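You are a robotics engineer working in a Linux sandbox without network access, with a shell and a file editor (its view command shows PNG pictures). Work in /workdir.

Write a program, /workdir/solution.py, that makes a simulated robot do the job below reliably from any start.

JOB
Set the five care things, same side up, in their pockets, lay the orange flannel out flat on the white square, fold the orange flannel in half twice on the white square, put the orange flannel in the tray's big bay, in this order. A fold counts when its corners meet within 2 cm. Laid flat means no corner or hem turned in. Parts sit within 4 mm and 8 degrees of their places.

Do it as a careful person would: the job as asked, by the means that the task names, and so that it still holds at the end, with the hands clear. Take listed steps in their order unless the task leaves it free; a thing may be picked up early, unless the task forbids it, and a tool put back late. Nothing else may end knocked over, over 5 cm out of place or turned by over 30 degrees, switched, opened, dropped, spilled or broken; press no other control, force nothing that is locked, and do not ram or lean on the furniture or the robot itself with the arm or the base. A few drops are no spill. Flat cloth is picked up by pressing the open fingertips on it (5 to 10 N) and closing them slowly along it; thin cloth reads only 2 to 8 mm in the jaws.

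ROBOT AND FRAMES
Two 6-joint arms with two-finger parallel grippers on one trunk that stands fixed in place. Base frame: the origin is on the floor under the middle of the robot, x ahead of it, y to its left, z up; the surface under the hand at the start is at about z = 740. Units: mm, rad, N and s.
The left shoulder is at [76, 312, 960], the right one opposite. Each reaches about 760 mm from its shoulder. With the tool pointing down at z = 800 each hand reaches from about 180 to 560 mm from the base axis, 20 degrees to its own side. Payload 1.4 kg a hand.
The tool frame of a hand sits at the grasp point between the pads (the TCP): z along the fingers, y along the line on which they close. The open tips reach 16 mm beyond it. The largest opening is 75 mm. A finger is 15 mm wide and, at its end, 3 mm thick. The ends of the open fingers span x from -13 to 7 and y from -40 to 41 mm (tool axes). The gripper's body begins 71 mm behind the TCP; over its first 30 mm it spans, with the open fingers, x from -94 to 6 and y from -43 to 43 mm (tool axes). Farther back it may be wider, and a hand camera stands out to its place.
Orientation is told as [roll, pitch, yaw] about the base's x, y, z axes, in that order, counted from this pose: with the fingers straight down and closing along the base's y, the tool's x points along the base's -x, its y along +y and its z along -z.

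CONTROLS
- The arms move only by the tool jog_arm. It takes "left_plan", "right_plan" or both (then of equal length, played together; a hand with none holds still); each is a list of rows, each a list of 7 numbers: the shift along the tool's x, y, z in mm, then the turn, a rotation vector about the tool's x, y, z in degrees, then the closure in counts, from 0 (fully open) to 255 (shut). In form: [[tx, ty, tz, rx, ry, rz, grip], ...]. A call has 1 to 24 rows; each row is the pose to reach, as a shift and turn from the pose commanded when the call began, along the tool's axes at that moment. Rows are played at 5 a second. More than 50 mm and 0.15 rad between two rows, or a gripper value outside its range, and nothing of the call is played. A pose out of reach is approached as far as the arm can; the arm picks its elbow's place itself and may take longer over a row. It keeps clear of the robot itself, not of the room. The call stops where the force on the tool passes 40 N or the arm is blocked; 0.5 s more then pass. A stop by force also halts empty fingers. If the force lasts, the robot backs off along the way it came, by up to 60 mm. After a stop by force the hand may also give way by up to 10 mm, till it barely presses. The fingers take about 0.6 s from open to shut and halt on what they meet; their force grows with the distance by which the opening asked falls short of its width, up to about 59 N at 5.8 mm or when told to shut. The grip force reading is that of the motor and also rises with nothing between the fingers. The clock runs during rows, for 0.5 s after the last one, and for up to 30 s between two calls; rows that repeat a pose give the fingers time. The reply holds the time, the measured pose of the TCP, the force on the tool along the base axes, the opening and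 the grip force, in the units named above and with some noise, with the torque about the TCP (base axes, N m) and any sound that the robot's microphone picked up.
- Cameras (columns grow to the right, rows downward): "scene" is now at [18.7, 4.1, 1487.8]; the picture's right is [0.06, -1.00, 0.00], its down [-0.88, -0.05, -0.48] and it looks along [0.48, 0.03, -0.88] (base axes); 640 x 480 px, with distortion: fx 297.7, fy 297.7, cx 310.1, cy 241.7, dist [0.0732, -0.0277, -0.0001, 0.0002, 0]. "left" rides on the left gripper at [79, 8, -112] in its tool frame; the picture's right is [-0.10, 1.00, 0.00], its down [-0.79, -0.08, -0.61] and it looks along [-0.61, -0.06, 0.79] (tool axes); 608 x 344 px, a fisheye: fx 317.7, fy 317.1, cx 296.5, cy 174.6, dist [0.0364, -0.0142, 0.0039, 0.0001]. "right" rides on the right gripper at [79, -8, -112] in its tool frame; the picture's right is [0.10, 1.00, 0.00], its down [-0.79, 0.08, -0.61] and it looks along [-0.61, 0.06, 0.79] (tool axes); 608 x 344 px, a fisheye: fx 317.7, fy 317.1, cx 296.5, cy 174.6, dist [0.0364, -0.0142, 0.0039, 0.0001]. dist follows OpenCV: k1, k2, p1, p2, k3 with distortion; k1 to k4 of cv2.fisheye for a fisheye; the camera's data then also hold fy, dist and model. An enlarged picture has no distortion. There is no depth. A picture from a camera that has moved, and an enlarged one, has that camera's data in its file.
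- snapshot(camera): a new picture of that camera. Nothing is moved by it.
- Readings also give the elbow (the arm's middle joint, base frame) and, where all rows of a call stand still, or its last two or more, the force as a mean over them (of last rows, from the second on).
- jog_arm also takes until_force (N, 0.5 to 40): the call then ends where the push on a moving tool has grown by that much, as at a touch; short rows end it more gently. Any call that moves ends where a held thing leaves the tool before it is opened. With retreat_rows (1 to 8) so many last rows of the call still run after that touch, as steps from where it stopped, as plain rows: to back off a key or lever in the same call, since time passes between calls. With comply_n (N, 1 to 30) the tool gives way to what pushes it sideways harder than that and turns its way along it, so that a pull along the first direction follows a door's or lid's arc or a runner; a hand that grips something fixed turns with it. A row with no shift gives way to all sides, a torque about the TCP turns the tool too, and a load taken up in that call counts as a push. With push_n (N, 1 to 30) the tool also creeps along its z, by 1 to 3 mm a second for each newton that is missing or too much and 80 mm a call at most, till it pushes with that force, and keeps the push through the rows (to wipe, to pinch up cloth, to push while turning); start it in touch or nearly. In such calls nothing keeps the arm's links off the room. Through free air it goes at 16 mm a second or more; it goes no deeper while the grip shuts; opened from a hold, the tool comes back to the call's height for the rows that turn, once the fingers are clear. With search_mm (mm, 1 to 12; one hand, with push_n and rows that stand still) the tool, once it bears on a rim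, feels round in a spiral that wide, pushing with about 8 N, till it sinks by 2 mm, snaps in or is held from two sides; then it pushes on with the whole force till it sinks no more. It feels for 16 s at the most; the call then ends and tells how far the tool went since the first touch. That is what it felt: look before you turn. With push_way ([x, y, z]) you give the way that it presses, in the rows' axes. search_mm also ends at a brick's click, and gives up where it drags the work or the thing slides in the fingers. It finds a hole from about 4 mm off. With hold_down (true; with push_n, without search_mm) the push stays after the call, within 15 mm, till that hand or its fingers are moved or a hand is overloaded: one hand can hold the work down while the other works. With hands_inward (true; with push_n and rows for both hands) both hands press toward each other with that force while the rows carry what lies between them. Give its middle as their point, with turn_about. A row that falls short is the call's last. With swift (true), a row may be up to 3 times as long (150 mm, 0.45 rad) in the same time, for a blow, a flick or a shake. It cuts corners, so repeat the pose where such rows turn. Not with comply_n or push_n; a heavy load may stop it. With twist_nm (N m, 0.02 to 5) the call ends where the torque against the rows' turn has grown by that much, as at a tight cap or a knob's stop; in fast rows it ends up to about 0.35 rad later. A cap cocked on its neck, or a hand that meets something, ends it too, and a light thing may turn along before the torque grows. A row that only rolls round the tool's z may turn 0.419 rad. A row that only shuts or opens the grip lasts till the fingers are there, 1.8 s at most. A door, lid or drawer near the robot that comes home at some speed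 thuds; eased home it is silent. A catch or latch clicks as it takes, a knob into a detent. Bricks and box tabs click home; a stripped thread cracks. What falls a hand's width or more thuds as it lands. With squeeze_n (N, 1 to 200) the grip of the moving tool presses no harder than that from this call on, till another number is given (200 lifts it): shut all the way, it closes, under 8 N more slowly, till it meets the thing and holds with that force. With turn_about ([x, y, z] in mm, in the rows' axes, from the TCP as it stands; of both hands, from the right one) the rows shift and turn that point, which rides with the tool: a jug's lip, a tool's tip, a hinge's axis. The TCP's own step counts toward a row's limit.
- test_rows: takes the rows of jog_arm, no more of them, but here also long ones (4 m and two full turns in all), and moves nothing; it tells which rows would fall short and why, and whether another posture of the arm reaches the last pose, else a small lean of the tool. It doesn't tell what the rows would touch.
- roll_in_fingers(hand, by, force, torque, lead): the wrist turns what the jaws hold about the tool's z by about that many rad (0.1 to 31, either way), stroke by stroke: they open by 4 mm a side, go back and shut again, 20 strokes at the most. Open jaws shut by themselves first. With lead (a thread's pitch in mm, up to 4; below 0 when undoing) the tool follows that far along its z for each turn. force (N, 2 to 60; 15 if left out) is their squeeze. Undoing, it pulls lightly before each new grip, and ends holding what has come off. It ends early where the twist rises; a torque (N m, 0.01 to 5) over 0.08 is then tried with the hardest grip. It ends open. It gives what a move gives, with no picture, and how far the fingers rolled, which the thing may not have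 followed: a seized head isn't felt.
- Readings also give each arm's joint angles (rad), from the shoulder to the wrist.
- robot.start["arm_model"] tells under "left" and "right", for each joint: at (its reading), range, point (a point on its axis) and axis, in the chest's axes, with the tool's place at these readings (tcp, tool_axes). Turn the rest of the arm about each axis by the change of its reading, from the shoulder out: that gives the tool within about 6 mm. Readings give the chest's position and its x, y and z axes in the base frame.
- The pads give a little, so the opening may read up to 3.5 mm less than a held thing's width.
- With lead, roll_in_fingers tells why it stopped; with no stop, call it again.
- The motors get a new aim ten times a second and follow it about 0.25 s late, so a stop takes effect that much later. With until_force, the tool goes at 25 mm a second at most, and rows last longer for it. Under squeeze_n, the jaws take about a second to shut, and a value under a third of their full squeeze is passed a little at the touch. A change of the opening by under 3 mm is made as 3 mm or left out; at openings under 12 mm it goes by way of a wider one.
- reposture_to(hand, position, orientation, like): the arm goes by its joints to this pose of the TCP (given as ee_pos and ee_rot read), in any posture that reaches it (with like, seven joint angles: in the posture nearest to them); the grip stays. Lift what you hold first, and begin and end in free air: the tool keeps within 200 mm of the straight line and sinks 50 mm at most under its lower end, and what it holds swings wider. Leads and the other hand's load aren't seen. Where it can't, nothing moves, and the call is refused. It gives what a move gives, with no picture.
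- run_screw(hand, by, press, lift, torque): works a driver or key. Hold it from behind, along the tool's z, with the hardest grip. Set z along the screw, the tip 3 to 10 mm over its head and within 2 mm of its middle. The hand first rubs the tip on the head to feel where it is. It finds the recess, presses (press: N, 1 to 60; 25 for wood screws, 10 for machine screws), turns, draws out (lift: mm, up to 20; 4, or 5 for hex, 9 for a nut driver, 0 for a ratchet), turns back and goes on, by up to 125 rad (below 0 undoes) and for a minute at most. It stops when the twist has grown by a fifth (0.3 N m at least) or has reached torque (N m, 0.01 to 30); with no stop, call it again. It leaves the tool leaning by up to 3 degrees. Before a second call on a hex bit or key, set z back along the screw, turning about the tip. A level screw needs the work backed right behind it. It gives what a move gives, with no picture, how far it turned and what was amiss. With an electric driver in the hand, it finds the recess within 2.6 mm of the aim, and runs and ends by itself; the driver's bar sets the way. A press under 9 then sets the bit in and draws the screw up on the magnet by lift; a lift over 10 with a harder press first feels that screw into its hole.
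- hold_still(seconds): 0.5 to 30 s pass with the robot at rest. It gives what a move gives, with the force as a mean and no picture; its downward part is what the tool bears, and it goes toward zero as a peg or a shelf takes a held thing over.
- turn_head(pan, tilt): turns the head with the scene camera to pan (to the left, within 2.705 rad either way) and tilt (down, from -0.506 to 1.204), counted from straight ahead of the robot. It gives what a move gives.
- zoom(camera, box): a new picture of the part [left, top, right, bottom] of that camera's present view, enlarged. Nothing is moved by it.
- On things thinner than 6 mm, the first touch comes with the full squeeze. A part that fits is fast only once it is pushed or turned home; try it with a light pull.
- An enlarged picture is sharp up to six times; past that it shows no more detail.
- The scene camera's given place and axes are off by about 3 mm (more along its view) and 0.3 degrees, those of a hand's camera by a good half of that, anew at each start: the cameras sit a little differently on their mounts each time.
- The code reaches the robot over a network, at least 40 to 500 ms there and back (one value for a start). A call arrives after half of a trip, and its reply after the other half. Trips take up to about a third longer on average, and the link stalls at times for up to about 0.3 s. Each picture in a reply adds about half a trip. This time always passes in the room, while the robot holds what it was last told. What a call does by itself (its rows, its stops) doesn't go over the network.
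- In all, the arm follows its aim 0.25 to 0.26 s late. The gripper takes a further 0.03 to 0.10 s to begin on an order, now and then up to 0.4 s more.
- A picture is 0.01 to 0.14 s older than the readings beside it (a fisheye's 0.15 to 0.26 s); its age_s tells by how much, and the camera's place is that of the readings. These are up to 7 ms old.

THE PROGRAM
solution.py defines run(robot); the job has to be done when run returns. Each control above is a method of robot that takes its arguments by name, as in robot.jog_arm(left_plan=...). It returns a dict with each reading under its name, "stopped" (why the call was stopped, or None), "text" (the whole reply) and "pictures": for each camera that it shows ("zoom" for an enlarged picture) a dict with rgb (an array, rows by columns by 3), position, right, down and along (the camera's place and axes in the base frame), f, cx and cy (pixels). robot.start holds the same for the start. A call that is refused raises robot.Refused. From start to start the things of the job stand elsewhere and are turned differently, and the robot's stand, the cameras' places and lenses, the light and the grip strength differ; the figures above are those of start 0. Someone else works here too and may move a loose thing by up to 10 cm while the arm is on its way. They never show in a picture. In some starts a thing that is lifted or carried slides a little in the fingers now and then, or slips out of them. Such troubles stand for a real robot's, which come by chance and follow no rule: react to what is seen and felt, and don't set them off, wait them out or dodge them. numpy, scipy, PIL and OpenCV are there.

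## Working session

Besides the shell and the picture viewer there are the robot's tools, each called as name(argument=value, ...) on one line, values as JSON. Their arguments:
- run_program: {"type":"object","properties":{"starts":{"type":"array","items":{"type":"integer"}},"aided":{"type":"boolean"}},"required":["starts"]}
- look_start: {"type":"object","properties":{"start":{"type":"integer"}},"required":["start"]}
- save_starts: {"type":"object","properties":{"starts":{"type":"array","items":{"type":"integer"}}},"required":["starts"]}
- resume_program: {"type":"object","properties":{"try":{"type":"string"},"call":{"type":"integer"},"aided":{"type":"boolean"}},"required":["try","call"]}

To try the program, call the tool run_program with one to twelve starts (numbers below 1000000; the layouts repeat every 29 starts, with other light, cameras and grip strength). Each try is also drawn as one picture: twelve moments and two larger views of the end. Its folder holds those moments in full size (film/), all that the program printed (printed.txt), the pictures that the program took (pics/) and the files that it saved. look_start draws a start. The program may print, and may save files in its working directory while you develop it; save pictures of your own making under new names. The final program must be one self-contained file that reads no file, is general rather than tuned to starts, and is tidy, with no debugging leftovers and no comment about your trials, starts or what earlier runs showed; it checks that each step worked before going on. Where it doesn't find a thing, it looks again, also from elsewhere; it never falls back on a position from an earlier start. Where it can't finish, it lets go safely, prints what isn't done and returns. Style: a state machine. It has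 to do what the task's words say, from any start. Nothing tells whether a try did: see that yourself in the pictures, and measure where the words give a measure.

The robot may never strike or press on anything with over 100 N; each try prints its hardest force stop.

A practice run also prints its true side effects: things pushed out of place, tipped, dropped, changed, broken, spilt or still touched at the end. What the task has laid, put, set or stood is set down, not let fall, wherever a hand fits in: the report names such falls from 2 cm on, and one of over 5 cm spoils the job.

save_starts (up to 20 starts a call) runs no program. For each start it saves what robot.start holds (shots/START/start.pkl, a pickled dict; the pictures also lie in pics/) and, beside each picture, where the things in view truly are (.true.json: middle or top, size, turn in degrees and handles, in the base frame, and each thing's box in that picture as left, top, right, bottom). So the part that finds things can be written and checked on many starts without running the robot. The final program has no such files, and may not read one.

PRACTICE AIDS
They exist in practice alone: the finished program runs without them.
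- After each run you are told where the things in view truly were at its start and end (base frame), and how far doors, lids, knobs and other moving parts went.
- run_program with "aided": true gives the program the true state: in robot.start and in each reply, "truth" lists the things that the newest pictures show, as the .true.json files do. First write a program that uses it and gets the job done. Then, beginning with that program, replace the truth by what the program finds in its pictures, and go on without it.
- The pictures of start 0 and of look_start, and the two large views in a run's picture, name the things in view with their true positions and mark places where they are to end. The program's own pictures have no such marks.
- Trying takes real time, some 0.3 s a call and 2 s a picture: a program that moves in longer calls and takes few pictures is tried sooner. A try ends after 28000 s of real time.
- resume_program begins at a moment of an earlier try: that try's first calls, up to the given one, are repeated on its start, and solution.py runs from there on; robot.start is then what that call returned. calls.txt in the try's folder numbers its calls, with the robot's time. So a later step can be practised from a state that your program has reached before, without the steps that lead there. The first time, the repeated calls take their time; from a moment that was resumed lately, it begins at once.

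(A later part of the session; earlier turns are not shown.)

```bash
cd /workdir && cat src/d_shapes.py src/e_arm.py
```

```text
def flat_pose(x, y, yaw, z=TABLE):
    return pose(rot_z(yaw), [x, y, z])


def yaw_of(T):
    return math.atan2(T[1, 0], T[0, 0])


def block(length, width, bottom, top, corner, bevel):
    """Points on a block with round corners and rounded upper and lower edges."""
    rise, turn = np.meshgrid(np.linspace(-1, 1, 10) * math.pi / 2, (np.arange(40) + 0.5) * math.pi / 20)
    out = np.stack([np.cos(turn), np.sin(turn)], -1)
    inset = corner - bevel * (1 - np.cos(rise))
    plan = np.sign(out) * [length / 2 - corner, width / 2 - corner] + out * inset[..., None]
    height = np.where(rise > 0, top - bevel, bottom + bevel) + bevel * np.sin(rise)
    return np.dstack([plan, height]).reshape(-1, 3)


def plan_distance(points, size, corner):
    """How far points lie outside a centred rectangle with round corners (negative inside)."""
    d = np.abs(points[..., :2]) - np.asarray(size[:2]) / 2 + corner
    return np.linalg.norm(np.maximum(d, 0), axis=-1) + np.minimum(d.max(-1), 0) - corner


class Kind:
    """A kind of care thing. Its frame stands in the middle of its underside.

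    tint: the range of colours of its top against the table's (see `tints`); grip: the height to hold it at;
    pockets: the places of its pockets in the tray; parts: the convex parts whose outlines show."""

    def __init__(self, name, size, corner, tint, grip, pockets, parts=(), marks=Edges()):
        self.name, self.size, self.corner, self.tint, self.grip = name, np.array(size, float), corner, tint, grip
        self.pockets, self.parts, self.marks = pockets, parts, marks
        self.round = 2 * corner >= max(size[:2])
        self.height, self.upright, self.lying = self.size[2], self, []
        self.hull = block(size[0], size[1], 0, size[2], corner, 0)[[0, 9] + np.arange(0, 400, 20)[:, None]].reshape(-1, 3)

    def edges(self, thing, camera, above=-1.0):
        eye = apply(inverse(thing), camera[:3, 3])
        edges = self.marks if eye[2] > self.height + 12 else Edges()
        for cloud, kind, darker, low, high in self.parts:
            outline = silhouette(cloud, eye, kind)
            outline = outline[(outline.points[:, 2] >= max(low, above)) & (outline.points[:, 2] <= high)]
            edges += outline.flipped() if darker else outline
        return edges


class Lying(Kind):
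    """A kind of thing that has fallen on its side, with its top toward +y; its own axis `across` is along x."""

    def __init__(self, upright, across, tint, grip):
        size = (upright.size[across], upright.height, upright.size[1 - across])
        super().__init__(upright.name, size, 2, tint, grip, [])
        R = rot([-math.pi / 2, 0, 0]) @ rot_z(across * math.pi / 2)
        self.upright, self.across, self.own = upright, across, pose(R, [0, -size[1] / 2, size[2] / 2])
        upright.lying.append(self)

    def edges(self, thing, camera, above=-1.0):
        return self.upright.edges(thing @ self.own, camera).moved(self.own)


TIN = Kind("wax tin", (54, 54, 26), 27, [(0.56, -0.35, -0.68), (1.05, -0.73, -1.5)], 21, [(66, 69), (66, -69)],
           marks=circle_edges(0, 0, 26, 24.7, WARM) + circle_edges(0, 0, 26, 22.8, BRIGHT)
           + circle_edges(0, 0, 26, 21.5, BRIGHT).flipped())
JAR = Kind("cream jar", (43, 43, 48), 21.5, [(0.21, -0.19, -0.85), (0.21, -0.2, -1.35)], 37, [(66, 0)],
           [(block(43, 43, 38, 48, 21.5, 0), BRIGHT, True, 0, 50), (block(42.6, 42.6, 0, 38, 21.3, 0), ANY, False, -1, 33)])
ERASER = Kind("crepe eraser", (34, 50, 28), 4, [(0.36, -0.59, 0.45), (0.37, -0.6, 0.15)], 22, [(133, 69.4)],
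              [(block(34, 50, 0, 28, 4, 4), GOLD, False, -1, 30)])
BRUSH = Kind("welt brush", (36, 112, 37), 12, [(0.45, -0.56, 0.2), (0.46, -0.56, -0.1)], 28, [(133, -37.4)],
             [(block(36, 112, 17, 37, 12, 5), GOLD, False, 0, 40)])
KINDS = (ERASER, TIN, BRUSH, JAR)
Lying(JAR, 0, [(0.3, -0.33, 0.5), (0.3, -0.33, 0.0)], 21.5)
Lying(ERASER, 1, ERASER.tint, 20)
Lying(ERASER, 0, ERASER.tint, 30)

TRAY_SIZE, TRAY_TOP, POCKET_FLOOR, BAY_FLOOR = (332.0, 220.0), 22.0, 9.5, 5.0
TRAY_TINT = [(0.57, -0.49, -0.4), (0.58, -0.5, -0.7)]
BAY_CENTRE, BAY_SIZE = np.array([-66.0, 0.0, 0.0]), (184.0, 204.0)
TRAY_RIMS = (circle_edges(66, 69, TRAY_TOP, 28.2, BRIGHT) + circle_edges(66, -69, TRAY_TOP, 28.2, BRIGHT)
             + circle_edges(66, 0, TRAY_TOP, 22.8, BRIGHT) + box_edges(133, 69.4, TRAY_TOP, 37, 53, BRIGHT)
             + box_edges(133, -37.4, TRAY_TOP, 39, 115, BRIGHT)
             + box_edges(BAY_CENTRE[0], 0, TRAY_TOP, *BAY_SIZE, BRIGHT)).flipped()
SQUARE_OUTER, SQUARE_INNER = 330.0, 316.0
TAPE = (box_edges(0, 0, 0, SQUARE_OUTER, SQUARE_OUTER, BRIGHT, step=4)
        + box_edges(0, 0, 0, SQUARE_INNER, SQUARE_INNER, BRIGHT, step=4).flipped())

# One finger (y counted from its pad) and the palm, in the tool's frame.
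FINGER = np.array([[6.5, 0, 16], [6.5, 3, 16], [-2, 0, 16], [-2, 3, 16], [-14, 0, 0], [-14, 5, 0],
                   [6.5, 0, -68], [6.5, 28, -68], [-62, 0, -68], [-62, 28, -68]], float)
PALM = np.array([[x, y, z] for x in (-94, 13) for y in (-66, 0, 66) for z in (-66, -100)], float)


def tray_edges(tray, camera):
    eye = apply(inverse(tray), camera[:3, 3])
    outline = box_edges(0, 0, TRAY_TOP, *TRAY_SIZE, WARM, trim=9)
    outline.points[((eye - outline.points) * outline.out).sum(1) > 0, 2] = 0
    return TRAY_RIMS + outline


def cover(mask, view, points, grow=0, T=None):
    """Mark in the mask what the hull of these points hides."""
    T = view.T if T is None else T
    if (((points - T[:3, 3]) @ T[:3, 2]) < 5).any():
        return mask
    hull = cv2.convexHull(np.clip(view.project(points, T), -5000, 5000).round().astype(np.int32))
    cv2.fillConvexPoly(mask, hull, 255)
    if grow:
        cv2.polylines(mask, [hull], True, 255, 2 * grow)
    return mask


def gripper_mask(view, opening):
    """What the hand's own fingers and palm hide in its camera's picture."""
    mask = np.zeros(view.rgb.shape[:2], np.uint8)
    for s in (-1, 1):
        cover(mask, view, (FINGER + [0, opening / 2, 0]) * [1, s, 1], 5, view.mount)
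    return cover(mask, view, PALM, 6, view.mount)
class Trouble(Exception):
    """A step could not be done."""


def counts(opening):
    return float(np.clip(255 * (1 - opening / 75.0), 0, 255))


TIP = np.array([3.0, 0.0, 16.0])


def tips_at(point, yaw, tilt=0.0):
    """The tool's pose with the middle between the fingertips at the point."""
    R = tool_axes(yaw, tilt)
    return pose(R, np.asarray(point, float) - R @ TIP)


class Arm:
    """One arm. Its readings are off by unknown joint and mount errors, which it learns from its
    camera; all poses given to it and by it are the corrected ones."""

    SPREAD = np.array([0.03] * 6 + [7.0] * 3 + [2.0] * 3 + [0.003] * 3)
    FRICTION = np.array([0.002, 0.006, 0.005, 0.009, 0.01, 0.01])

    def __init__(self, link, side):
        self.link, self.side = link, side
        self.sign = 1 if side == "left" else -1
        self.kin = Kinematics(link.last, side)
        self.errors = np.zeros(len(self.SPREAD))
        self.sightings = []
        self.aim = self.read()
        self.mount = inverse(self.aim) @ View(link.last["pictures"][side]).T
        self.grip = counts(self.opening)
        self.offset, self.sense, self.table_colour = np.zeros(6), np.ones(6), None

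    @property
    def opening(self):
        return self.link.last[self.side + "_opening"]

    @property
    def joints(self):
        return np.array(self.link.last[self.side + "_joint angles"])[self.kin.used]

    @property
    def force(self):
        last = self.link.last
        return np.array(last.get(self.side + "_mean force", last[self.side + "_contact_force"]))

    def read(self):
        return reading_pose(self.link.last, self.side)

    def sag(self, q):
        """How the wrist gives under the gripper's weight."""
        T, points, axes = self.kin.chain(q)
        moments = (np.cross(points[5] + 40 * T[:3, 2] - points, -UP) * axes).sum(1)
        return moments * np.array([0, 0, 0, 8e-5, 4e-5, 0])

    def correction(self, q, errors, sag=None):
        sag = self.sag(q) if sag is None else sag
        return pose(np.eye(3), errors[6:9]) @ self.kin.forward(q + errors[:6] + sag) @ inverse(self.kin.forward(q))

    @property
    def tool(self):
        return self.correction(self.joints, self.errors) @ self.read()

    def true_mount(self, errors):
        return nudged(self.mount, errors[9:])

    def picture(self):
        """A picture from the hand's camera, with its best known pose and the gripper masked."""
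        view = View(self.link.call("snapshot", camera=self.side)["pictures"][self.side])
        view.joints, view.read = self.joints, view.T @ inverse(self.mount)
        view.mount = self.mount
        view.hidden = gripper_mask(view, self.opening)
        view.table = self.table_colour = table_colour(view, self.table_colour)
        self.place(view)
        return view

    def place(self, view):
        view.tool = self.correction(view.joints, self.errors) @ view.read
        view.T = view.tool @ self.true_mount(self.errors)

    def learn(self, view, camera, info):
        """Take in a measured camera pose (info: its weight, for shifts and turns about the tool)."""
        spread = np.linalg.inv(info + 1e-6 * np.eye(6)) * 2 + np.diag([0.7] * 3 + [0.002] * 3) ** 2
        weight = np.linalg.cholesky(np.linalg.inv(spread)).T
        self.sightings.append((view.joints, self.sag(view.joints), view.read, camera, view.tool[:3, 3], weight))
        self.sightings = self.sightings[:8] + self.sightings[8:][-14:]
        for _ in range(2):
            info, pull = np.diag(self.SPREAD ** -2), -self.errors / self.SPREAD ** 2
            for q, sag, read, camera, about, weight in self.sightings:
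                tool = self.correction(q, self.errors, sag) @ read
                expected = tool @ self.true_mount(self.errors)
                step = camera @ inverse(expected)
                miss = weight @ np.concatenate([apply(step, about) - about, rotvec(step[:3, :3])])
                R, lever = tool[:3, :3], about - expected[:3, 3]
                J = np.zeros((6, len(self.errors)))
                J[:, :6] = self.kin.jacobian(q + self.errors[:6])[1]
                J[:3, 6:9], J[:3, 9:12], J[3:, 12:] = np.eye(3), R, R
                J[:3, 12:] = np.cross(R.T, lever).T
                J = weight @ J
                trust = 1 / (1 + miss @ miss / 36) if len(self.sightings) > 3 else 1.0
                info += trust * J.T @ J
                pull += trust * J.T @ miss
            self.errors = self.errors + np.linalg.solve(info, pull)

    def joints_for(self, goal):
        """The joint readings at which the tool truly stands at the goal, or None."""
        q = self.kin.solve(shifted(goal, -self.errors[6:9]), 0.1)
        if q is None:
            return None
        q = q - self.errors[:6] - self.sag(q)
        return q if q[2] > 0.3 and self.kin.within(q, 0.015) else None

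    def bearing(self, point):
        return math.atan2(point[1] - self.kin.foot[1], point[0] - self.kin.foot[0])

    def easy_joints(self, goal, bend=0.55):
        """The joint angles at the goal if it is in reach with room to spare in the elbow and the wrist."""
        q = self.kin.solve(shifted(goal, -self.errors[6:9]))
        if q is None:
            return None
        q = q - self.errors[:6]
        return q if q[2] > bend and self.kin.within(q, 0.07) else None

    def comfortable(self, goal, bend=0.62):
        return self.easy_joints(goal, bend) is not None

    def least_tilt(self, points, yaw, most=0.85, least=0.0):
        """The smallest tilt about the level closing line at which the fingertips reach all the points."""
        for tilt in np.arange(least, most + 0.01, 0.05):
            if all(self.comfortable(tips_at(p, yaw, tilt)) for p in points):
                return tilt
        return None

    def aim_joints(self):
        q = self.kin.solve(self.aim, 0.1)
        return self.joints if q is None else q

    def true_pose(self, q):
        return self.correction(q, self.errors) @ self.kin.forward(q)

    def path(self, goals, step, count=None, after=None):
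        """Joint readings along straight lines through the goals, about `step` mm apart."""
        q0 = self.aim_joints() if after is None else after
        p0 = self.true_pose(q0)[:3, 3]
        rows = []
        for goal in goals:
            q1 = self.need_joints(goal)
            turns = [self.kin.forward(q0 + (q1 - q0) * s)[:3, :3] for s in np.linspace(0, 1, 5)]
            turn = 4 * max(np.linalg.norm(rotvec(a.T @ b)) for a, b in zip(turns, turns[1:]))
            n = count or max(1, math.ceil(np.linalg.norm(goal[:3, 3] - p0) / step), math.ceil(turn / min(0.13, step / 200)))
            for s in np.arange(1, n) / n:
                q = q0 + (q1 - q0) * s
                R = self.true_pose(q)[:3, :3]
                straight = self.joints_for(pose(R, p0 + (goal[:3, 3] - p0) * s))
                rows.append(q if straight is None else straight)
            rows.append(q1)
            q0, p0 = q1, goal[:3, 3]
        return rows

    def poses(self, path):
        """The poses to command for a path, split where a step would be too long for one row."""
        poses, q0, T0 = [], self.aim_joints(), self.aim
        for q in path:
            T = self.kin.forward(q)
            n = max(math.ceil(np.linalg.norm(T[:3, 3] - T0[:3, 3]) / 47),
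                    math.ceil(np.linalg.norm(rotvec(T0[:3, :3].T @ T[:3, :3])) / 0.14))
            poses += [self.kin.forward(q0 + (q - q0) * i / n) for i in range(1, n)] + [T]
            q0, T0 = q, T
        return poses

    def rows(self, poses, grips=None):
        grips = [self.grip] * len(poses) if grips is None else grips
        steps = [inverse(self.aim) @ T for T in poses]
        return [[round(float(v), 3) for v in (*D[:3, 3], *np.degrees(rotvec(D[:3, :3])), g)] for D, g in zip(steps, grips)]

    def play(self, poses, grips=None, **options):
        """Command the poses; gives the reason for a stop, if any."""
        return play(self.link, {self: (poses, grips)}, **options)

    def move(self, *goals, step=40.0, rest=0, **options):
        poses = self.poses(self.path(goals, step))
        return self.play(poses + poses[-1:] * rest, **options)

    def need_joints(self, goal):
        q = self.joints_for(goal)
        if q is None:
            raise Trouble(f"the {self.side} hand does not reach {np.round(goal[:3, 3])}")
        return q

    def settle(self, goal, onward, tolerance=1.0, tries=4):
        """Come to rest right on the goal, about to go on toward the pose `onward`.

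        Friction holds each joint back from its command by an amount that stays the same as long as
        it moves the same way. So the arm takes a run-up, and learns by how much the command must lead."""
        target = self.need_joints(goal)
        way = self.need_joints(between(goal, onward, 10 / np.linalg.norm(onward[:3, 3] - goal[:3, 3]))) - target
        self.sense = np.where(np.abs(way) > 0.0008, np.sign(way), self.sense)
        run_up = self.sense * np.maximum(np.abs(way) * 1.3, self.FRICTION * 2 + 0.005)
        for attempt in range(tries):
            stopped = self.play(self.poses([target + self.lead - run_up * s for s in (1, 1, 0.6, 0.3, 0.1, 0, 0, 0, 0)]))
            if stopped:
                raise Trouble(stopped)
            reached = self.kin.solve(self.read(), 0.1)
            miss = inverse(goal) @ self.tool
            note('settle', miss[:3, 3], np.degrees(rotvec(miss[:3, :3])), (self.lead * 1000).round(), ((target - reached) * 1000).round(1), self.sense)  #D
            if reached is None or np.linalg.norm(miss[:2, 3]) + 0.4 * abs(miss[2, 3]) + 50 * np.linalg.norm(rotvec(miss[:3, :3])) < tolerance:
                return
            self.offset = self.offset + np.clip(target - reached, -0.03, 0.03) * (0.9 if attempt == 0 else 0.6)

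    @property
    def lead(self):
        return self.offset + self.FRICTION * self.sense

    def glide(self, start, goal, step=5.0, rest=2, **options):
        """Go on in a straight line from where the arm has settled."""
        n = max(1, math.ceil(np.linalg.norm(goal[:3, 3] - start[:3, 3]) / step))
        path = [self.need_joints(between(start, goal, min(1, i / n))) + self.lead for i in range(1, n + 1 + rest)]
        return self.play(self.poses(path), **options)

    def set_opening(self, opening, rows=1, rest=1, **options):
        grips = list(np.linspace(self.grip, counts(opening), rows + 1)[1:]) + [counts(opening)] * rest
        return self.play([self.aim] * len(grips), grips, **options)


def play(link, plans, **options):
    """Play the poses and grips of one arm or of both together, in as many calls as it takes."""
    length = max(len(poses) for poses, _ in plans.values())
    for first in range(0, length, 24):
        rows, ends = {}, {}
        for arm, (poses, grips) in plans.items():
            take = [min(i, len(poses) - 1) for i in range(first, min(length, first + 24))]
            rows[arm.side + "_plan"] = arm.rows([poses[i] for i in take], grips and [grips[i] for i in take])
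            ends[arm] = poses[take[-1]]
        stopped = link.call("jog_arm", **rows, **options)["stopped"]
        for arm, end in ends.items():
            arm.aim = arm.read() if stopped or "push_n" in options else end
            arm.grip = rows[arm.side + "_plan"][-1][6]
        if stopped:
            return stopped
    return None


class Link:
    """The calls to the robot, and its newest readings."""

    def __init__(self, robot):
        self.robot, self.last = robot, robot.start

    def call(self, name, **arguments):
        reply = getattr(self.robot, name)(**arguments)
        if "left_ee_pos" in reply:
            self.last = reply
        return reply
```

```bash
cd /workdir && cat src/h_survey.py src/i_hands.py src/f_scene.py
```

```text
def hide_things(view, things, grow=3):
    """The view's mask with these things added."""
    mask = getattr(view, "hidden", np.zeros(view.rgb.shape[:2], np.uint8)).copy()
    for thing in things:
        cover(mask, view, apply(thing.T, thing.kind.hull), grow)
    return mask


def largest_part(mask):
    labels, count = ndimage.label(mask)
    return labels == 1 + np.bincount(labels.ravel())[1:].argmax() if count else labels > 0


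def offset_from(T, place, kind):
    """How far (mm) and by what turn (rad) a thing is off a place."""
    turn = 0.0 if kind.round else abs(wrap(yaw_of(T) - yaw_of(place), math.pi))
    return np.linalg.norm(T[:2, 3] - place[:2, 3]), turn


def fits_around(view, kind, guess, spread):
    """Fits of a thing from a guess; one that lies on its side is tried with its top every way."""
    if kind.upright is kind:
        return [fit_thing(view, kind, guess, spread)]
    return [fit_thing(view, kind, guess @ pose(rot_z(turn), [0, 0, 0]), spread[:5] + (0.3,), 7.0)
            for turn in np.arange(8) * math.pi / 4]


class Survey:
    """Keeps the table's model up to date from the scene camera; the arms have to be parked."""

    def __init__(self, head, table):
        self.head, self.table = head, table

    def all(self):
        self.head.overview()
        view = self.tray()
        self.cloth()
        found = [thing for kind in KINDS for pocket in kind.pockets for thing in self.in_pocket(view, kind, pocket)]
        for kind in (BRUSH, TIN, JAR, ERASER):
            while sum(thing.kind.upright is kind for thing in found) < len(kind.pockets):
                thing = self.loose(kind, found)
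                if thing is None:
                    break
                found.append(thing)
        self.table.things = found

    def tray(self):
        view = self.head.close_up_of(self.table.tray, TRAY_SIZE)
        hidden = hide_things(view, [thing for thing in self.table.things if thing.pocket])
        tray, share = self.head.fit_flat(view, tray_edges, self.table.tray, (8, 6, 4, 3, 2, 1.5, 1), hidden)
        note('tray', tray[:2, 3], math.degrees(yaw_of(tray)), share)  #D
        if share < 0.55:
            other, other_share, other_view = self.head.find_tray()
            if other_share > share:
                tray, share, view = other, other_share, other_view
        if share < 0.3:
            raise Trouble("the tray is not to be seen")
        self.table.tray = tray
        return view

    def cloth(self):
        grid = ground_grid(self.head.TABLE_LOW, self.head.TABLE_HIGH, TABLE + 4, 3.0)
        mask = largest_part(from_above(self.head.wide, cloth_mask(self.head.wide), grid) > 127)
        if mask.sum() > 200:
            (x, y), (length, width), turn = cv2.minAreaRect(np.float32(grid[mask][:, :2]))
            self.table.cloth = (flat_pose(x, y, math.radians(turn)), (length + 8, width + 8, 18.0))

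    def in_pocket(self, view, kind, pocket):
        place = self.table.pocket_pose(pocket)
        T, match = fit_thing(view, kind, place, reach=3.0, above=TRAY_TOP - POCKET_FLOOR + 1)
        off, turn = offset_from(T, place, kind)
        if match > 0.3: note('pocket', kind.name, off, math.degrees(turn), match)  #D
        return [Thing(kind, T, pocket)] if match > 0.5 and off < 3.2 and turn < 0.1 else []

    def support(self, T):
        """The height of what a thing at this place would stand on."""
        local = apply(inverse(self.table.tray), T[:3, 3])
        if plan_distance(local, TRAY_SIZE, 8) > 0:
            return 0.0
        return BAY_FLOOR if plan_distance(local - BAY_CENTRE, BAY_SIZE, 0) < -15 else TRAY_TOP - 3

    def loose(self, kind, found):
        """One more thing of the kind, apart from those found; or None."""
        head, known = self.head, [thing for thing in self.table.things if thing.kind.upright is kind]
        guesses = [likely_places(head.wide, shape, head.TABLE_LOW, head.TABLE_HIGH, 5) for shape in [kind] + kind.lying[:1]]
        guesses = [T for rank in range(5) for places in guesses for T in places[rank:rank + 1]]
        best, tried = (0.5, None), []
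        for guess in guesses + [thing.T for thing in known]:
            if any(thing.covers(guess[:3, 3], 8) for thing in found) or any(np.linalg.norm(guess[:2, 3] - p) < 20 for p in tried):
                continue
            for thing in known:
                if thing.sure and thing.T is not guess and np.all(offset_from(guess, thing.T, kind) < np.array([7, 0.2])):
                    return thing
            tried.append(guess[:2, 3])
            match, thing = self.closer_look(kind, guess)
            if match > best[0] and not any(other.covers(thing.T[:3, 3], 8) for other in found):
                best = (match, thing)
            if best[0] > 0.7:
                break
        return best[1]

    def closer_look(self, kind, near):
        view, base = self.head.close_up_of(near, kind.size, 45), self.support(near)
        spread = (6, 6, 4, 0.2, 0.2, 0.15) if base else (6, 6, 0.01, 1e-4, 1e-4, 0.15)
        best = (0.0, None)
        for shape in [kind] + kind.lying:
            for guess in likely_places(view, shape, near[:2, 3] - 75, near[:2, 3] + 75, 1, base, 1.5):
                for T, match in fits_around(view, shape, guess, spread):
                    note('look', shape.name, shape.size, T[:3, 3], math.degrees(yaw_of(T)), match)  #D
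                    if match > best[0]:
                        best = (match, Thing(shape, T, sure=match > 0.8 and base == 0))
            if best[0] > 0.88:
                break
        return best
class Hands:
    """Moves of the two arms over the table, and what they learn from their own cameras."""

    TRAVEL = 85.0

    def __init__(self, link, table):
        self.link, self.table = link, table
        self.left, self.right = self.arms = [Arm(link, "left"), Arm(link, "right")]

    @staticmethod
    def parking(arm):
        return pose(tool_axes(arm.sign * 0.6), [225, arm.sign * 565, TABLE + 215])

    @staticmethod
    def lowest(arm, T):
        return apply(T, hand_points(arm.opening))[:, 2].min() - TABLE

    def raised(self, arm, T, height):
        """The pose lifted till no part of the hand is below the height, and drawn in if that is out of reach."""
        lift = UP * max(0.0, height - self.lowest(arm, T))
        inward = unit([*(arm.kin.foot - T[:2, 3]), 0])
        for draw in (0, 15, 30, 50, 80, 120):
            for pitch in (0, 0.15, 0.3, 0.5):
                goal = nudged(T, [*(lift + inward * draw), *(np.cross(UP, inward) * pitch)])
                if arm.easy_joints(goal, 0.4) is not None:
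                    return goal
        return T

    def way_to(self, arm, goal, height=TRAVEL):
        """Poses that lead the empty hand up, across and down to the goal."""
        here = arm.tool
        first, last = self.raised(arm, here, height), self.raised(arm, goal, height)
        a, b = arm.need_joints(first), arm.need_joints(last)
        across = [arm.true_pose(a + (b - a) * s) for s in np.linspace(0, 1, 2 + int(np.abs(b - a).max() / 0.3))[1:-1]]
        return [first] + [self.raised(arm, T, height) for T in across] + [last, goal]

    def travel(self, goals, rest=0, height=TRAVEL):
        """Take one empty hand, or both, to their goals."""
        plans = {}
        for arm, goal in goals.items():
            *way, end = self.way_to(arm, goal, height)
            path = arm.path(way, 45)
            plans[arm] = (arm.poses(path + arm.path([end], 20, after=path[-1])), None)
        stopped = play(self.link, {arm: (poses + poses[-1:] * rest, None) for arm, (poses, _) in plans.items()})
        if stopped:
            raise Trouble(stopped)

    def park(self, *arms):
        goals = {arm: self.parking(arm) for arm in arms or self.arms
                 if np.linalg.norm(arm.tool[:3, 3] - self.parking(arm)[:3, 3]) > 40}
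        if goals:
            self.travel(goals, 1)

    def sight(self, arm, view, also_hidden=(), rough=False):
        """Measure the camera's pose against the tray and the square, and learn from it.
        Gives the measured pose, or None if too little of them was matched."""
        table = self.table
        hidden = hide_things(view, [*table.things, *also_hidden], 12 if rough else 5)
        hidden |= cloth_mask(view, 4)

        def model(_, camera):
            return TAPE.moved(table.square) + tray_edges(table.tray, camera).moved(table.tray)

        def camera(x):
            return nudged(view.T, x, view.tool[:3, 3])

        spread = np.array([8, 8, 8, 0.06, 0.06, 0.06]) * (1 if rough else 0.4)
        reaches = (20, 16, 12) * rough + (10, 7, 5, 4, 3, 2, 1.5, 1, 1)
        x, info, share, count = fit_edges([(view, model, hidden)], lambda x, _: (np.eye(4), camera(x)), np.zeros(6),
                                          lambda x: x / spread, reaches)
        note('sight', arm.side, x[:3], np.degrees(x[3:]), share, count)  #D
        if share < 0.55 or count < 60:
            return None
        measured = camera(x)
        arm.learn(view, measured, info)
        arm.place(view)
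        return measured

    def calibrate(self, arm):
        """Look at the tray and the square from several postures, to learn the arm's errors."""
        square, tray = self.table.square[:3, 3], self.table.tray[:3, 3]
        own, other = (square, tray) if arm is self.left else (tray, square)
        middle = (2 * square + tray) / 3 if arm is self.left else (2 * square + tray) / 3 - [60, 0, 0]
        stations = [(own, 0, 0, 170), (own, -1.0, 0, 120), (own, 1.0, 0.1, 120), (own, 0.2, 0.45, 100),
                    (middle, 0.9 * arm.sign, 0, 110), (middle, -0.5 * arm.sign, 0.3, 110), (own, -0.3, -0.1, 150),
                    (own, 0.5, 0.2, 190), (own, -0.5, 0.2, 140)]
        for target, roll, tilt, height in stations:
            heading = arm.bearing(target) + roll
            goal = pose(tool_axes(heading, tilt), target + rot_z(heading) @ [-70 - 150 * tilt, 0, height])
            inward = unit([*(arm.kin.foot - goal[:2, 3]), 0])
            goals = [shifted(goal, inward * d) for d in range(0, 200, 25)]
            goal = next((T for T in goals if arm.comfortable(T) and T[0, 3] > 230), None)
            if goal is not None and len(arm.sightings) < 6:
                self.travel({arm: goal}, 4, 100)
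                self.sight(arm, arm.picture(), rough=len(arm.sightings) < 3)
        self.park(arm)
        if len(arm.sightings) < 3:
            raise Trouble(f"the {arm.side} hand's camera does not find the tray or the square")
def table_colour(view, otherwise=None):
    """The log colour of the blue table in a picture, if it shows enough of it."""
    colours = np.log(view.rgb[::3, ::3].reshape(-1, 3) + 4.0)
    blue = colours[(colours[:, 2] - colours[:, 0] > 0.25) & (colours[:, 1] > 3.4)]
    return np.median(blue, 0) if len(blue) > 1500 or otherwise is None else otherwise


def tints(view):
    """Red against green, blue against green and brightness, as logs, less those of the table."""
    if not hasattr(view, "tints"):
        c = np.log(cv2.GaussianBlur(view.rgb.astype(np.float32), (0, 0), 0.7) + 4) - np.float32(view.table)
        view.tints = np.dstack([c[..., 0] - c[..., 1], c[..., 2] - c[..., 1], c[..., 1]])
    return view.tints


def likeness(colours, tint, spread=(0.08, 0.09, 0.3)):
    """How near colours are to a range of tints, given by its two ends."""
    first, last = np.float32(tint) / np.float32(spread)
    off, span = colours / np.float32(spread) - first, last - first
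    off = off - np.clip(off @ span / (span @ span), 0, 1)[..., None] * span
    return np.exp(-0.5 * (off ** 2).sum(-1))


def cloth_mask(view, grow=0):
    colours = tints(view)
    mask = (colours[..., 0] > 0.6) & (colours[..., 1] < -0.68) & (colours[..., 0] - colours[..., 1] > 1.32)
    return cv2.dilate(np.uint8(mask) * 255, np.ones((2 * grow + 1,) * 2))


def ground_grid(low, high, z, step):
    x, y = np.meshgrid(np.arange(low[0], high[0], step), np.arange(low[1], high[1], step), indexing="ij")
    return np.dstack([x, y, np.full_like(x, z)])


def from_above(view, image, grid):
    """What an image of the view shows at the points of a grid; nought where they are out of sight."""
    pixels = view.project(grid)
    seen = view.inside(pixels, 0) & ((grid - view.T[:3, 3]) @ view.T[:3, 2] > 0)
    values = sample(image, pixels)
    values[~seen] = 0
    return values


def best_places(image, grid, size, corner, yaws, count, band=(-np.inf, -1.0), ring=(3.0, 11.0)):
    """Where a rounded rectangle is best filled (in a band of distances from its outline) and ringed by nothing."""
    step = grid[1, 0, 0] - grid[0, 0, 0]
    half = step * math.ceil((math.hypot(*size[:2]) / 2 + ring[1]) / step)
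    patch = ground_grid((-half, -half), (half + step / 2, half + step / 2), 0, step)
    scores = []
    for yaw in yaws:
        d = plan_distance(patch @ rot_z(yaw), size, corner)
        inner, outer = (d > band[0]) & (d < band[1]), (d > ring[0]) & (d < ring[1])
        kernel = np.float32(inner / inner.sum() - 0.8 * outer / outer.sum())
        scores.append(cv2.filter2D(image, -1, kernel, borderType=cv2.BORDER_CONSTANT))
    score, turn, places = np.max(scores, 0), np.argmax(scores, 0), []
    for _ in range(count):
        i = np.unravel_index(score.argmax(), score.shape)
        places.append((float(score[i]), grid[i][0], grid[i][1], yaws[turn[i]]))
        score[np.linalg.norm(grid - grid[i], axis=-1) < max(size[:2]) * 0.6] = -1
    return places


def likely_places(view, kind, low, high, count, base=0.0, step=2.0):
    """Poses within a region at which the picture has the colour and shape of the kind's top."""
    grid = ground_grid(low, high, TABLE + base + kind.height - 2, step)
    image = likeness(from_above(view, tints(view), grid), kind.tint)
    yaws = [0.0] if kind.round else np.arange(0, math.pi, math.pi / 24)
    return [flat_pose(x, y, yaw, TABLE + base)
            for score, x, y, yaw in best_places(image, grid, kind.size - 3, kind.corner - 1.5, yaws, count) if score > 0.06]


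def fit_thing(view, kind, guess, spread=(6, 6, 0.01, 1e-4, 1e-4, 0.15), reach=5.0, above=-1.0, axes=np.eye(3)):
    """Fit a thing's pose to a picture; gives the pose and how well it matches (0 to 1).
    spread: how far it may be off the guess, along and about the given axes."""
    scale = view.f[0] / np.linalg.norm(guess[:3, 3] - view.T[:3, 3])
    reaches = [max(1.0, scale * reach * share) for share in (1, 0.7, 0.5, 0.3, 0.2, 0.12, 0.1)]
    views = [(view, lambda thing, camera: kind.edges(thing, camera, above), getattr(view, "hidden", None))]
    middle = apply(guess, [0, 0, kind.grip])
    x, _, share, count = fit_edges(views, lambda x, i: (nudged(guess, x, middle), view.T), np.zeros(6),
                                   lambda x: (x.reshape(2, 3) @ axes).ravel() / spread, reaches)
    T = nudged(guess, x, middle)
    top = ground_grid((-0.3, -0.3), (0.31, 0.31), 1, 0.1).reshape(-1, 3) * kind.size
    colour = np.median(from_above(view, tints(view), apply(T, top)), 0)
    tint = min(1.0, 2 * float(likeness(colour, kind.tint, (0.13, 0.13, 0.45))))
    return T, share * tint * min(1.0, count / 25)


class Head:
    """The scene camera."""

    TABLE_LOW, TABLE_HIGH = (190.0, -720.0), (900.0, 720.0)

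    def __init__(self, link):
        self.link, self.error, self.wide = link, np.eye(4), None

    def overview(self):
        self.wide = View(self.link.call("snapshot", camera="scene")["pictures"]["scene"])
        self.wide.T = self.error @ self.wide.T
        self.wide.table = table_colour(self.wide)
        return self.wide

    def close_up(self, points):
        """An enlarged picture that shows all these points."""
        pixels = self.wide.project(np.asarray(points, float))
        low, high = pixels.min(0), pixels.max(0)
        half = min(79, math.ceil(max(14, *((high - low) / [8, 6] + 1)))) * np.array([4, 3])
        middle = np.clip((low + high) / 2, half, [640, 480] - half).round()
        box = [int(v) for v in (*(middle - half), *(middle + half))]
        view = View(self.link.call("zoom", camera="scene", box=box)["pictures"]["zoom"])
        view.T, view.table = self.error @ view.T, self.wide.table
        return view

    def close_up_of(self, T, size, margin=20):
        return self.close_up(apply(T, [[x * (size[0] / 2 + margin), y * (size[1] / 2 + margin), 10]
                                       for x in (-1, 1) for y in (-1, 1)]))

    def guess_tray(self):
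        grid = ground_grid(self.TABLE_LOW, self.TABLE_HIGH, TABLE + 14, 5.0)
        image = likeness(from_above(self.wide, tints(self.wide), grid), TRAY_TINT, (0.09, 0.12, 0.5))
        _, x, y, yaw = best_places(image, grid, TRAY_SIZE, 8, np.radians(np.arange(0, 180, 3.0)), 1, ring=(5, 25))[0]
        return flat_pose(x, y, yaw)

    def guess_square(self):
        grid = ground_grid(self.TABLE_LOW, self.TABLE_HIGH, TABLE, 4.0)
        bright = cv2.morphologyEx(np.log(self.wide.rgb.min(2) + np.float32(4)), cv2.MORPH_TOPHAT, np.ones((7, 7)))
        image = np.minimum(from_above(self.wide, bright, grid), 0.5)
        size = (SQUARE_OUTER, SQUARE_OUTER)
        _, x, y, yaw = best_places(image, grid, size, 0, np.radians(np.arange(-45, 45, 2.5)), 1, (-9, 2), (8, 16))[0]
        return flat_pose(x, y, yaw)

    @staticmethod
    def fit_flat(view, model, guess, reaches=(16, 12, 8, 6, 4, 3, 2, 1.5, 1), hidden=None):
        start = np.array([guess[0, 3], guess[1, 3], yaw_of(guess)])
        x, _, share, _ = fit_edges([(view, model, hidden)], lambda x, i: (flat_pose(*x), view.T), start,
                                   lambda x: (x - start) / [20, 20, 0.2], reaches)
        return flat_pose(*x), share

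    def find_tray(self):
        """The tray's pose, how well it matches, and the picture it was fitted in."""
        guess = self.guess_tray()
        view = self.close_up_of(guess, TRAY_SIZE, 30)
        fits = [self.fit_flat(view, tray_edges, guess @ pose(rot_z(turn), [0, 0, 0])) for turn in (0, math.pi)]
        return (*max(fits, key=lambda fit: fit[1]), view)

    def tape_edges(self, square, _):
        """The tape's edges, but for those behind the robot's own platform."""
        return TAPE[apply(square, TAPE.points)[:, 0] > self.TABLE_LOW[0] + 5]

    def find_square(self):
        guess = self.guess_square()
        view = self.close_up_of(guess, (SQUARE_OUTER, SQUARE_OUTER), 30)
        view.hidden = cloth_mask(view, 3)
        fits = [self.fit_flat(view, self.tape_edges, shifted(guess, [x, 0, 0]), (6, 4, 3, 2, 1.5, 1), view.hidden)
                for x in (0, -7, 7, -14, 14, -21, 21)]
        return (*max(fits, key=lambda fit: fit[1]), view)

    def find_fixtures(self):
        """The poses of the tray and of the square, or None. Their known sizes correct the camera's tilt and height."""
        self.overview()
        tray, tray_share, tray_view = self.find_tray()
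        square, square_share, square_view = self.find_square()
        note('fixtures', tray[:2, 3], tray_share, square[:2, 3], math.degrees(yaw_of(square)), square_share)  #D
        if tray_share < 0.45 or square_share < 0.45:
            return None
        views = [(tray_view, tray_edges, None), (square_view, self.tape_edges, square_view.hidden)]
        start = np.array([*tray[:2, 3], yaw_of(tray), *square[:2, 3], yaw_of(square), 0, 0, 0])
        pivot = (tray[:3, 3] + square[:3, 3]) / 2

        def camera_error(x):
            return nudged(np.eye(4), [0, 0, x[6], x[7], x[8], 0], pivot)

        x = fit_edges(views, lambda x, i: (flat_pose(*x[3 * i:3 * i + 3]), camera_error(x) @ views[i][0].T), start,
                      lambda x: (x - start) / [10, 10, 0.1, 10, 10, 0.1, 4, 0.005, 0.005], (2, 1.5, 1, 1))[0]
        self.error = camera_error(x) @ self.error
        note('camera', x[:2], x[3:5], math.degrees(x[5]), x[6], np.degrees(x[7:]))  #D
        return flat_pose(*x[:3]), flat_pose(*x[3:6])
```

```bash
cd /workdir && grep -n "^def \|^class \|^    def \|^[A-Z]* *=" dev/logger.py | tr '\n' ';' | cut -c1-3500; echo; cat src/c_edges.py | grep -n "^def \|^class \|    def \|\"\"\"" 
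```

```text
2:LOG=[]; NOTES=[];4:def _logged(self,name,**k):;12:def note(*a):;14:def dump(robot,extra=None):;17:def guarded(body):;18:    def run(robot):;24:def truth_of(r,name):;26:def quick_cal(link,arms,start):;42:def scene_zoom(link,p,half):;49:def together(link,goals,step=30,rest=0,grips=None,**o):;57:def st(a,tag): note(tag,a.side,str(a.link.last['stopped'])[:60],'tool',a.tool[:3,3],'F',a.force,'open',a.opening,a.link.last[a.side+'_grasp_force']);58:def park(*arms):;60:def save_cal(arms): note('CAL',repr({a.side:np.round(a.errors,5).tolist() for a in arms}));61:def P(p,z): return np.array([p[0],p[1],TABLE+z]);62:def tip(a): return apply(a.tool,TIP);63:class Lab:;64:    def __init__(s,robot):;69:    def look(s,at=None):;71:    def drag(s,strokes,push=4,opening=8):;81:    def flatten(s):;85:    def pinch(s,spots,opening=30,push=7,rows=10):;94:    def snap(s,*arms):;97:def start_no():;99:def flat2(b):;104:def fold(b,spec,opening,push=7,height=95,end_z=8,rel=30,back=None,show=True):;111:    def at(a,s):;122:def carry(link,goals,**o):;127:def airfold(b,spec,start,way,opening,lift=150,length=125,push=7,tilt=0.0,extra=0,rel=30,show=True,endz=6):;144:D=math.radians;145:def G(p,z,yaw,tilt=0,lean=0):;147:def dirv(a): return np.array([math.cos(a),math.sin(a),0]);148:def checkpoint(b,name):;151:def resume(robot,path):;157:def least_lean(a,p,z,yaw,tilt,sign):;161:def release(b,arms,rel=30):;163:def fold1(b,C,op=70,ins=15,phi=140,length=122,slack=0):;169:    def at(k,c,ang,z,tilt):;179:def fold2(b,C,op=70,ins=15,way=1,tl=-25,tr=40,length=122,endz=10):;192:def downway(a): return (a.aim[:3,:3].T@-UP).round(3).tolist();193:def lowered(T,d): return pose(T[:3,:3],T[:3,3]-UP*d);194:def pinch2(s,spots,opening=30,push=7,rows=10,mode='pos'):;218:def transfer(b,mid,off,a0,op=55,lift=170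,run=150):;226:    def at(p,z,a):;241:ARC=((0,1),(.22,.92),(.44,.77),(.66,.53),(.85,.26),(1,0));242:def near_ok(a,p,z,yaw,tilt,lo,hi,leans=(0,)):;247:def fold2(b,C,op=55,ins=15,tl=-15,tr=42,length=122,endz=10,run=160,shift=80):;261:def edge_grip(a,p,inward,yaw,tilt,op,ins,lean,F=7,rows=12,follow=1.0):;273:def transfer2(b,edge,u,w,op=50,ins=32,lift=150,run=150,lean_end=0,F=3):;288:def outline(v,z=741.):;297:def edge_near(v,p,out,half=38,z=741.):;302:def fold1(b,C,op=55,ins=15,phi=142,length=122,stretch=5,run=160,proud=10,shift=22):;308:    def at(k,c,ang,z,tilt):;318:def gaps(tag,C,way):;320:def fold2(b,C,op=55,flip=False,into=2,tr=45,length=122,endz=10,run=160,shift=60,rins=8,stretch=2):;338:def pinch1(a,p,yaw,t,op=55,F=7,rows=16):;344:def fold2s(b,C,op=55,into=4,length=135,endz=8,run=190,shift=50,tl=8,F=7,way=-1,watch=False):;363:def strip_frame(C):;365:def frame_at(p,z,y):;367:def page(b,C,way=1,back=25,op=50,ins=32,top=10,low=48,slack=6,watch=(.25,.5,.75,1),over=0,F=3,rel=True,width=122):;376:    def at(k):;389:def pinch1(a,p,yaw,t,op=55,F=7,rows=16,lean=0):;396:def fold1k(b,C,op=55,ins=15,phi=135,length=122,stretch=5,run=160,shift=22,F=10,lean=45,keep=True):;405:    def at(k,c,ang,z,tilt,le=0):;413:def page2(b,C,top=10,low=48,slack=4,watch=(.5,1),over=0,side=0,endz=14,rel=True):;418:    def at(k):;430:def fold1k(b,C,op=55,ins=15,phi=85,length=122,stretch=5,run=150,cx=400,F=10,lean=45,keep=True):;439:    def at(k,c,ang,z,tilt,le=0):;447:def page2(b,C,top=15,low=48,slack=4,watch=(.5,1),over=0,side=0,endz=14,rel=True):;452:    def at(k):;465:BODY=np.vstack([PALM,[[x,y,z] for x in(60,102) for y in(-28,28) for z in (-95,-135)]]);466:def book(b,C,op=55,a=68,F=10,beta=10,delta=18,lean=41

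1:class Edges:
2:    """Sample points along a thing's edges. Across each edge, the feature named by `kind` falls
3:    toward the side that `out` points to."""
5:    def __init__(self, points=None, tangents=None, out=None, kind=None):
12:    def __add__(self, other):
16:    def __getitem__(self, keep):
19:    def __len__(self):
22:    def moved(self, T):
26:    def flipped(self):
33:def circle_edges(x, y, z, radius, kind, step=3.0):
39:def line_edges(a, b, out, kind, step=3.0):
45:def box_edges(x, y, z, length, width, kind, trim=2.0, step=3.0):
54:def silhouette(cloud, eye, kind, step=2.5):
55:    """The outline of a convex cloud of points as seen from the eye."""
64:    def at(s):
75:def features(view):
76:    """A picture's warmth (red against blue), brightness and goldenness."""
84:def sample(image, pixels, border=cv2.BORDER_REPLICATE):
93:def match_edges(view, edges, reach, hidden=None, T=None):
94:    """Where each sample's edge lies in the picture, within about `reach` pixels:
95:    the samples in sight, their target pixels, their normals and their weights (0 to 1)."""
128:def fit_edges(views, place, x, prior, reaches, noise=1.0):
129:    """Fit the numbers x so that edges lie on their pictures.
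134:    Gives x, its information matrix, the share of samples matched and their number."""
144:        def misfit(y):
170:def nudged(T, x, about=None):
171:    """The pose T shifted by x[:3] and turned by x[3:] about a point (its own origin if none)."""
```

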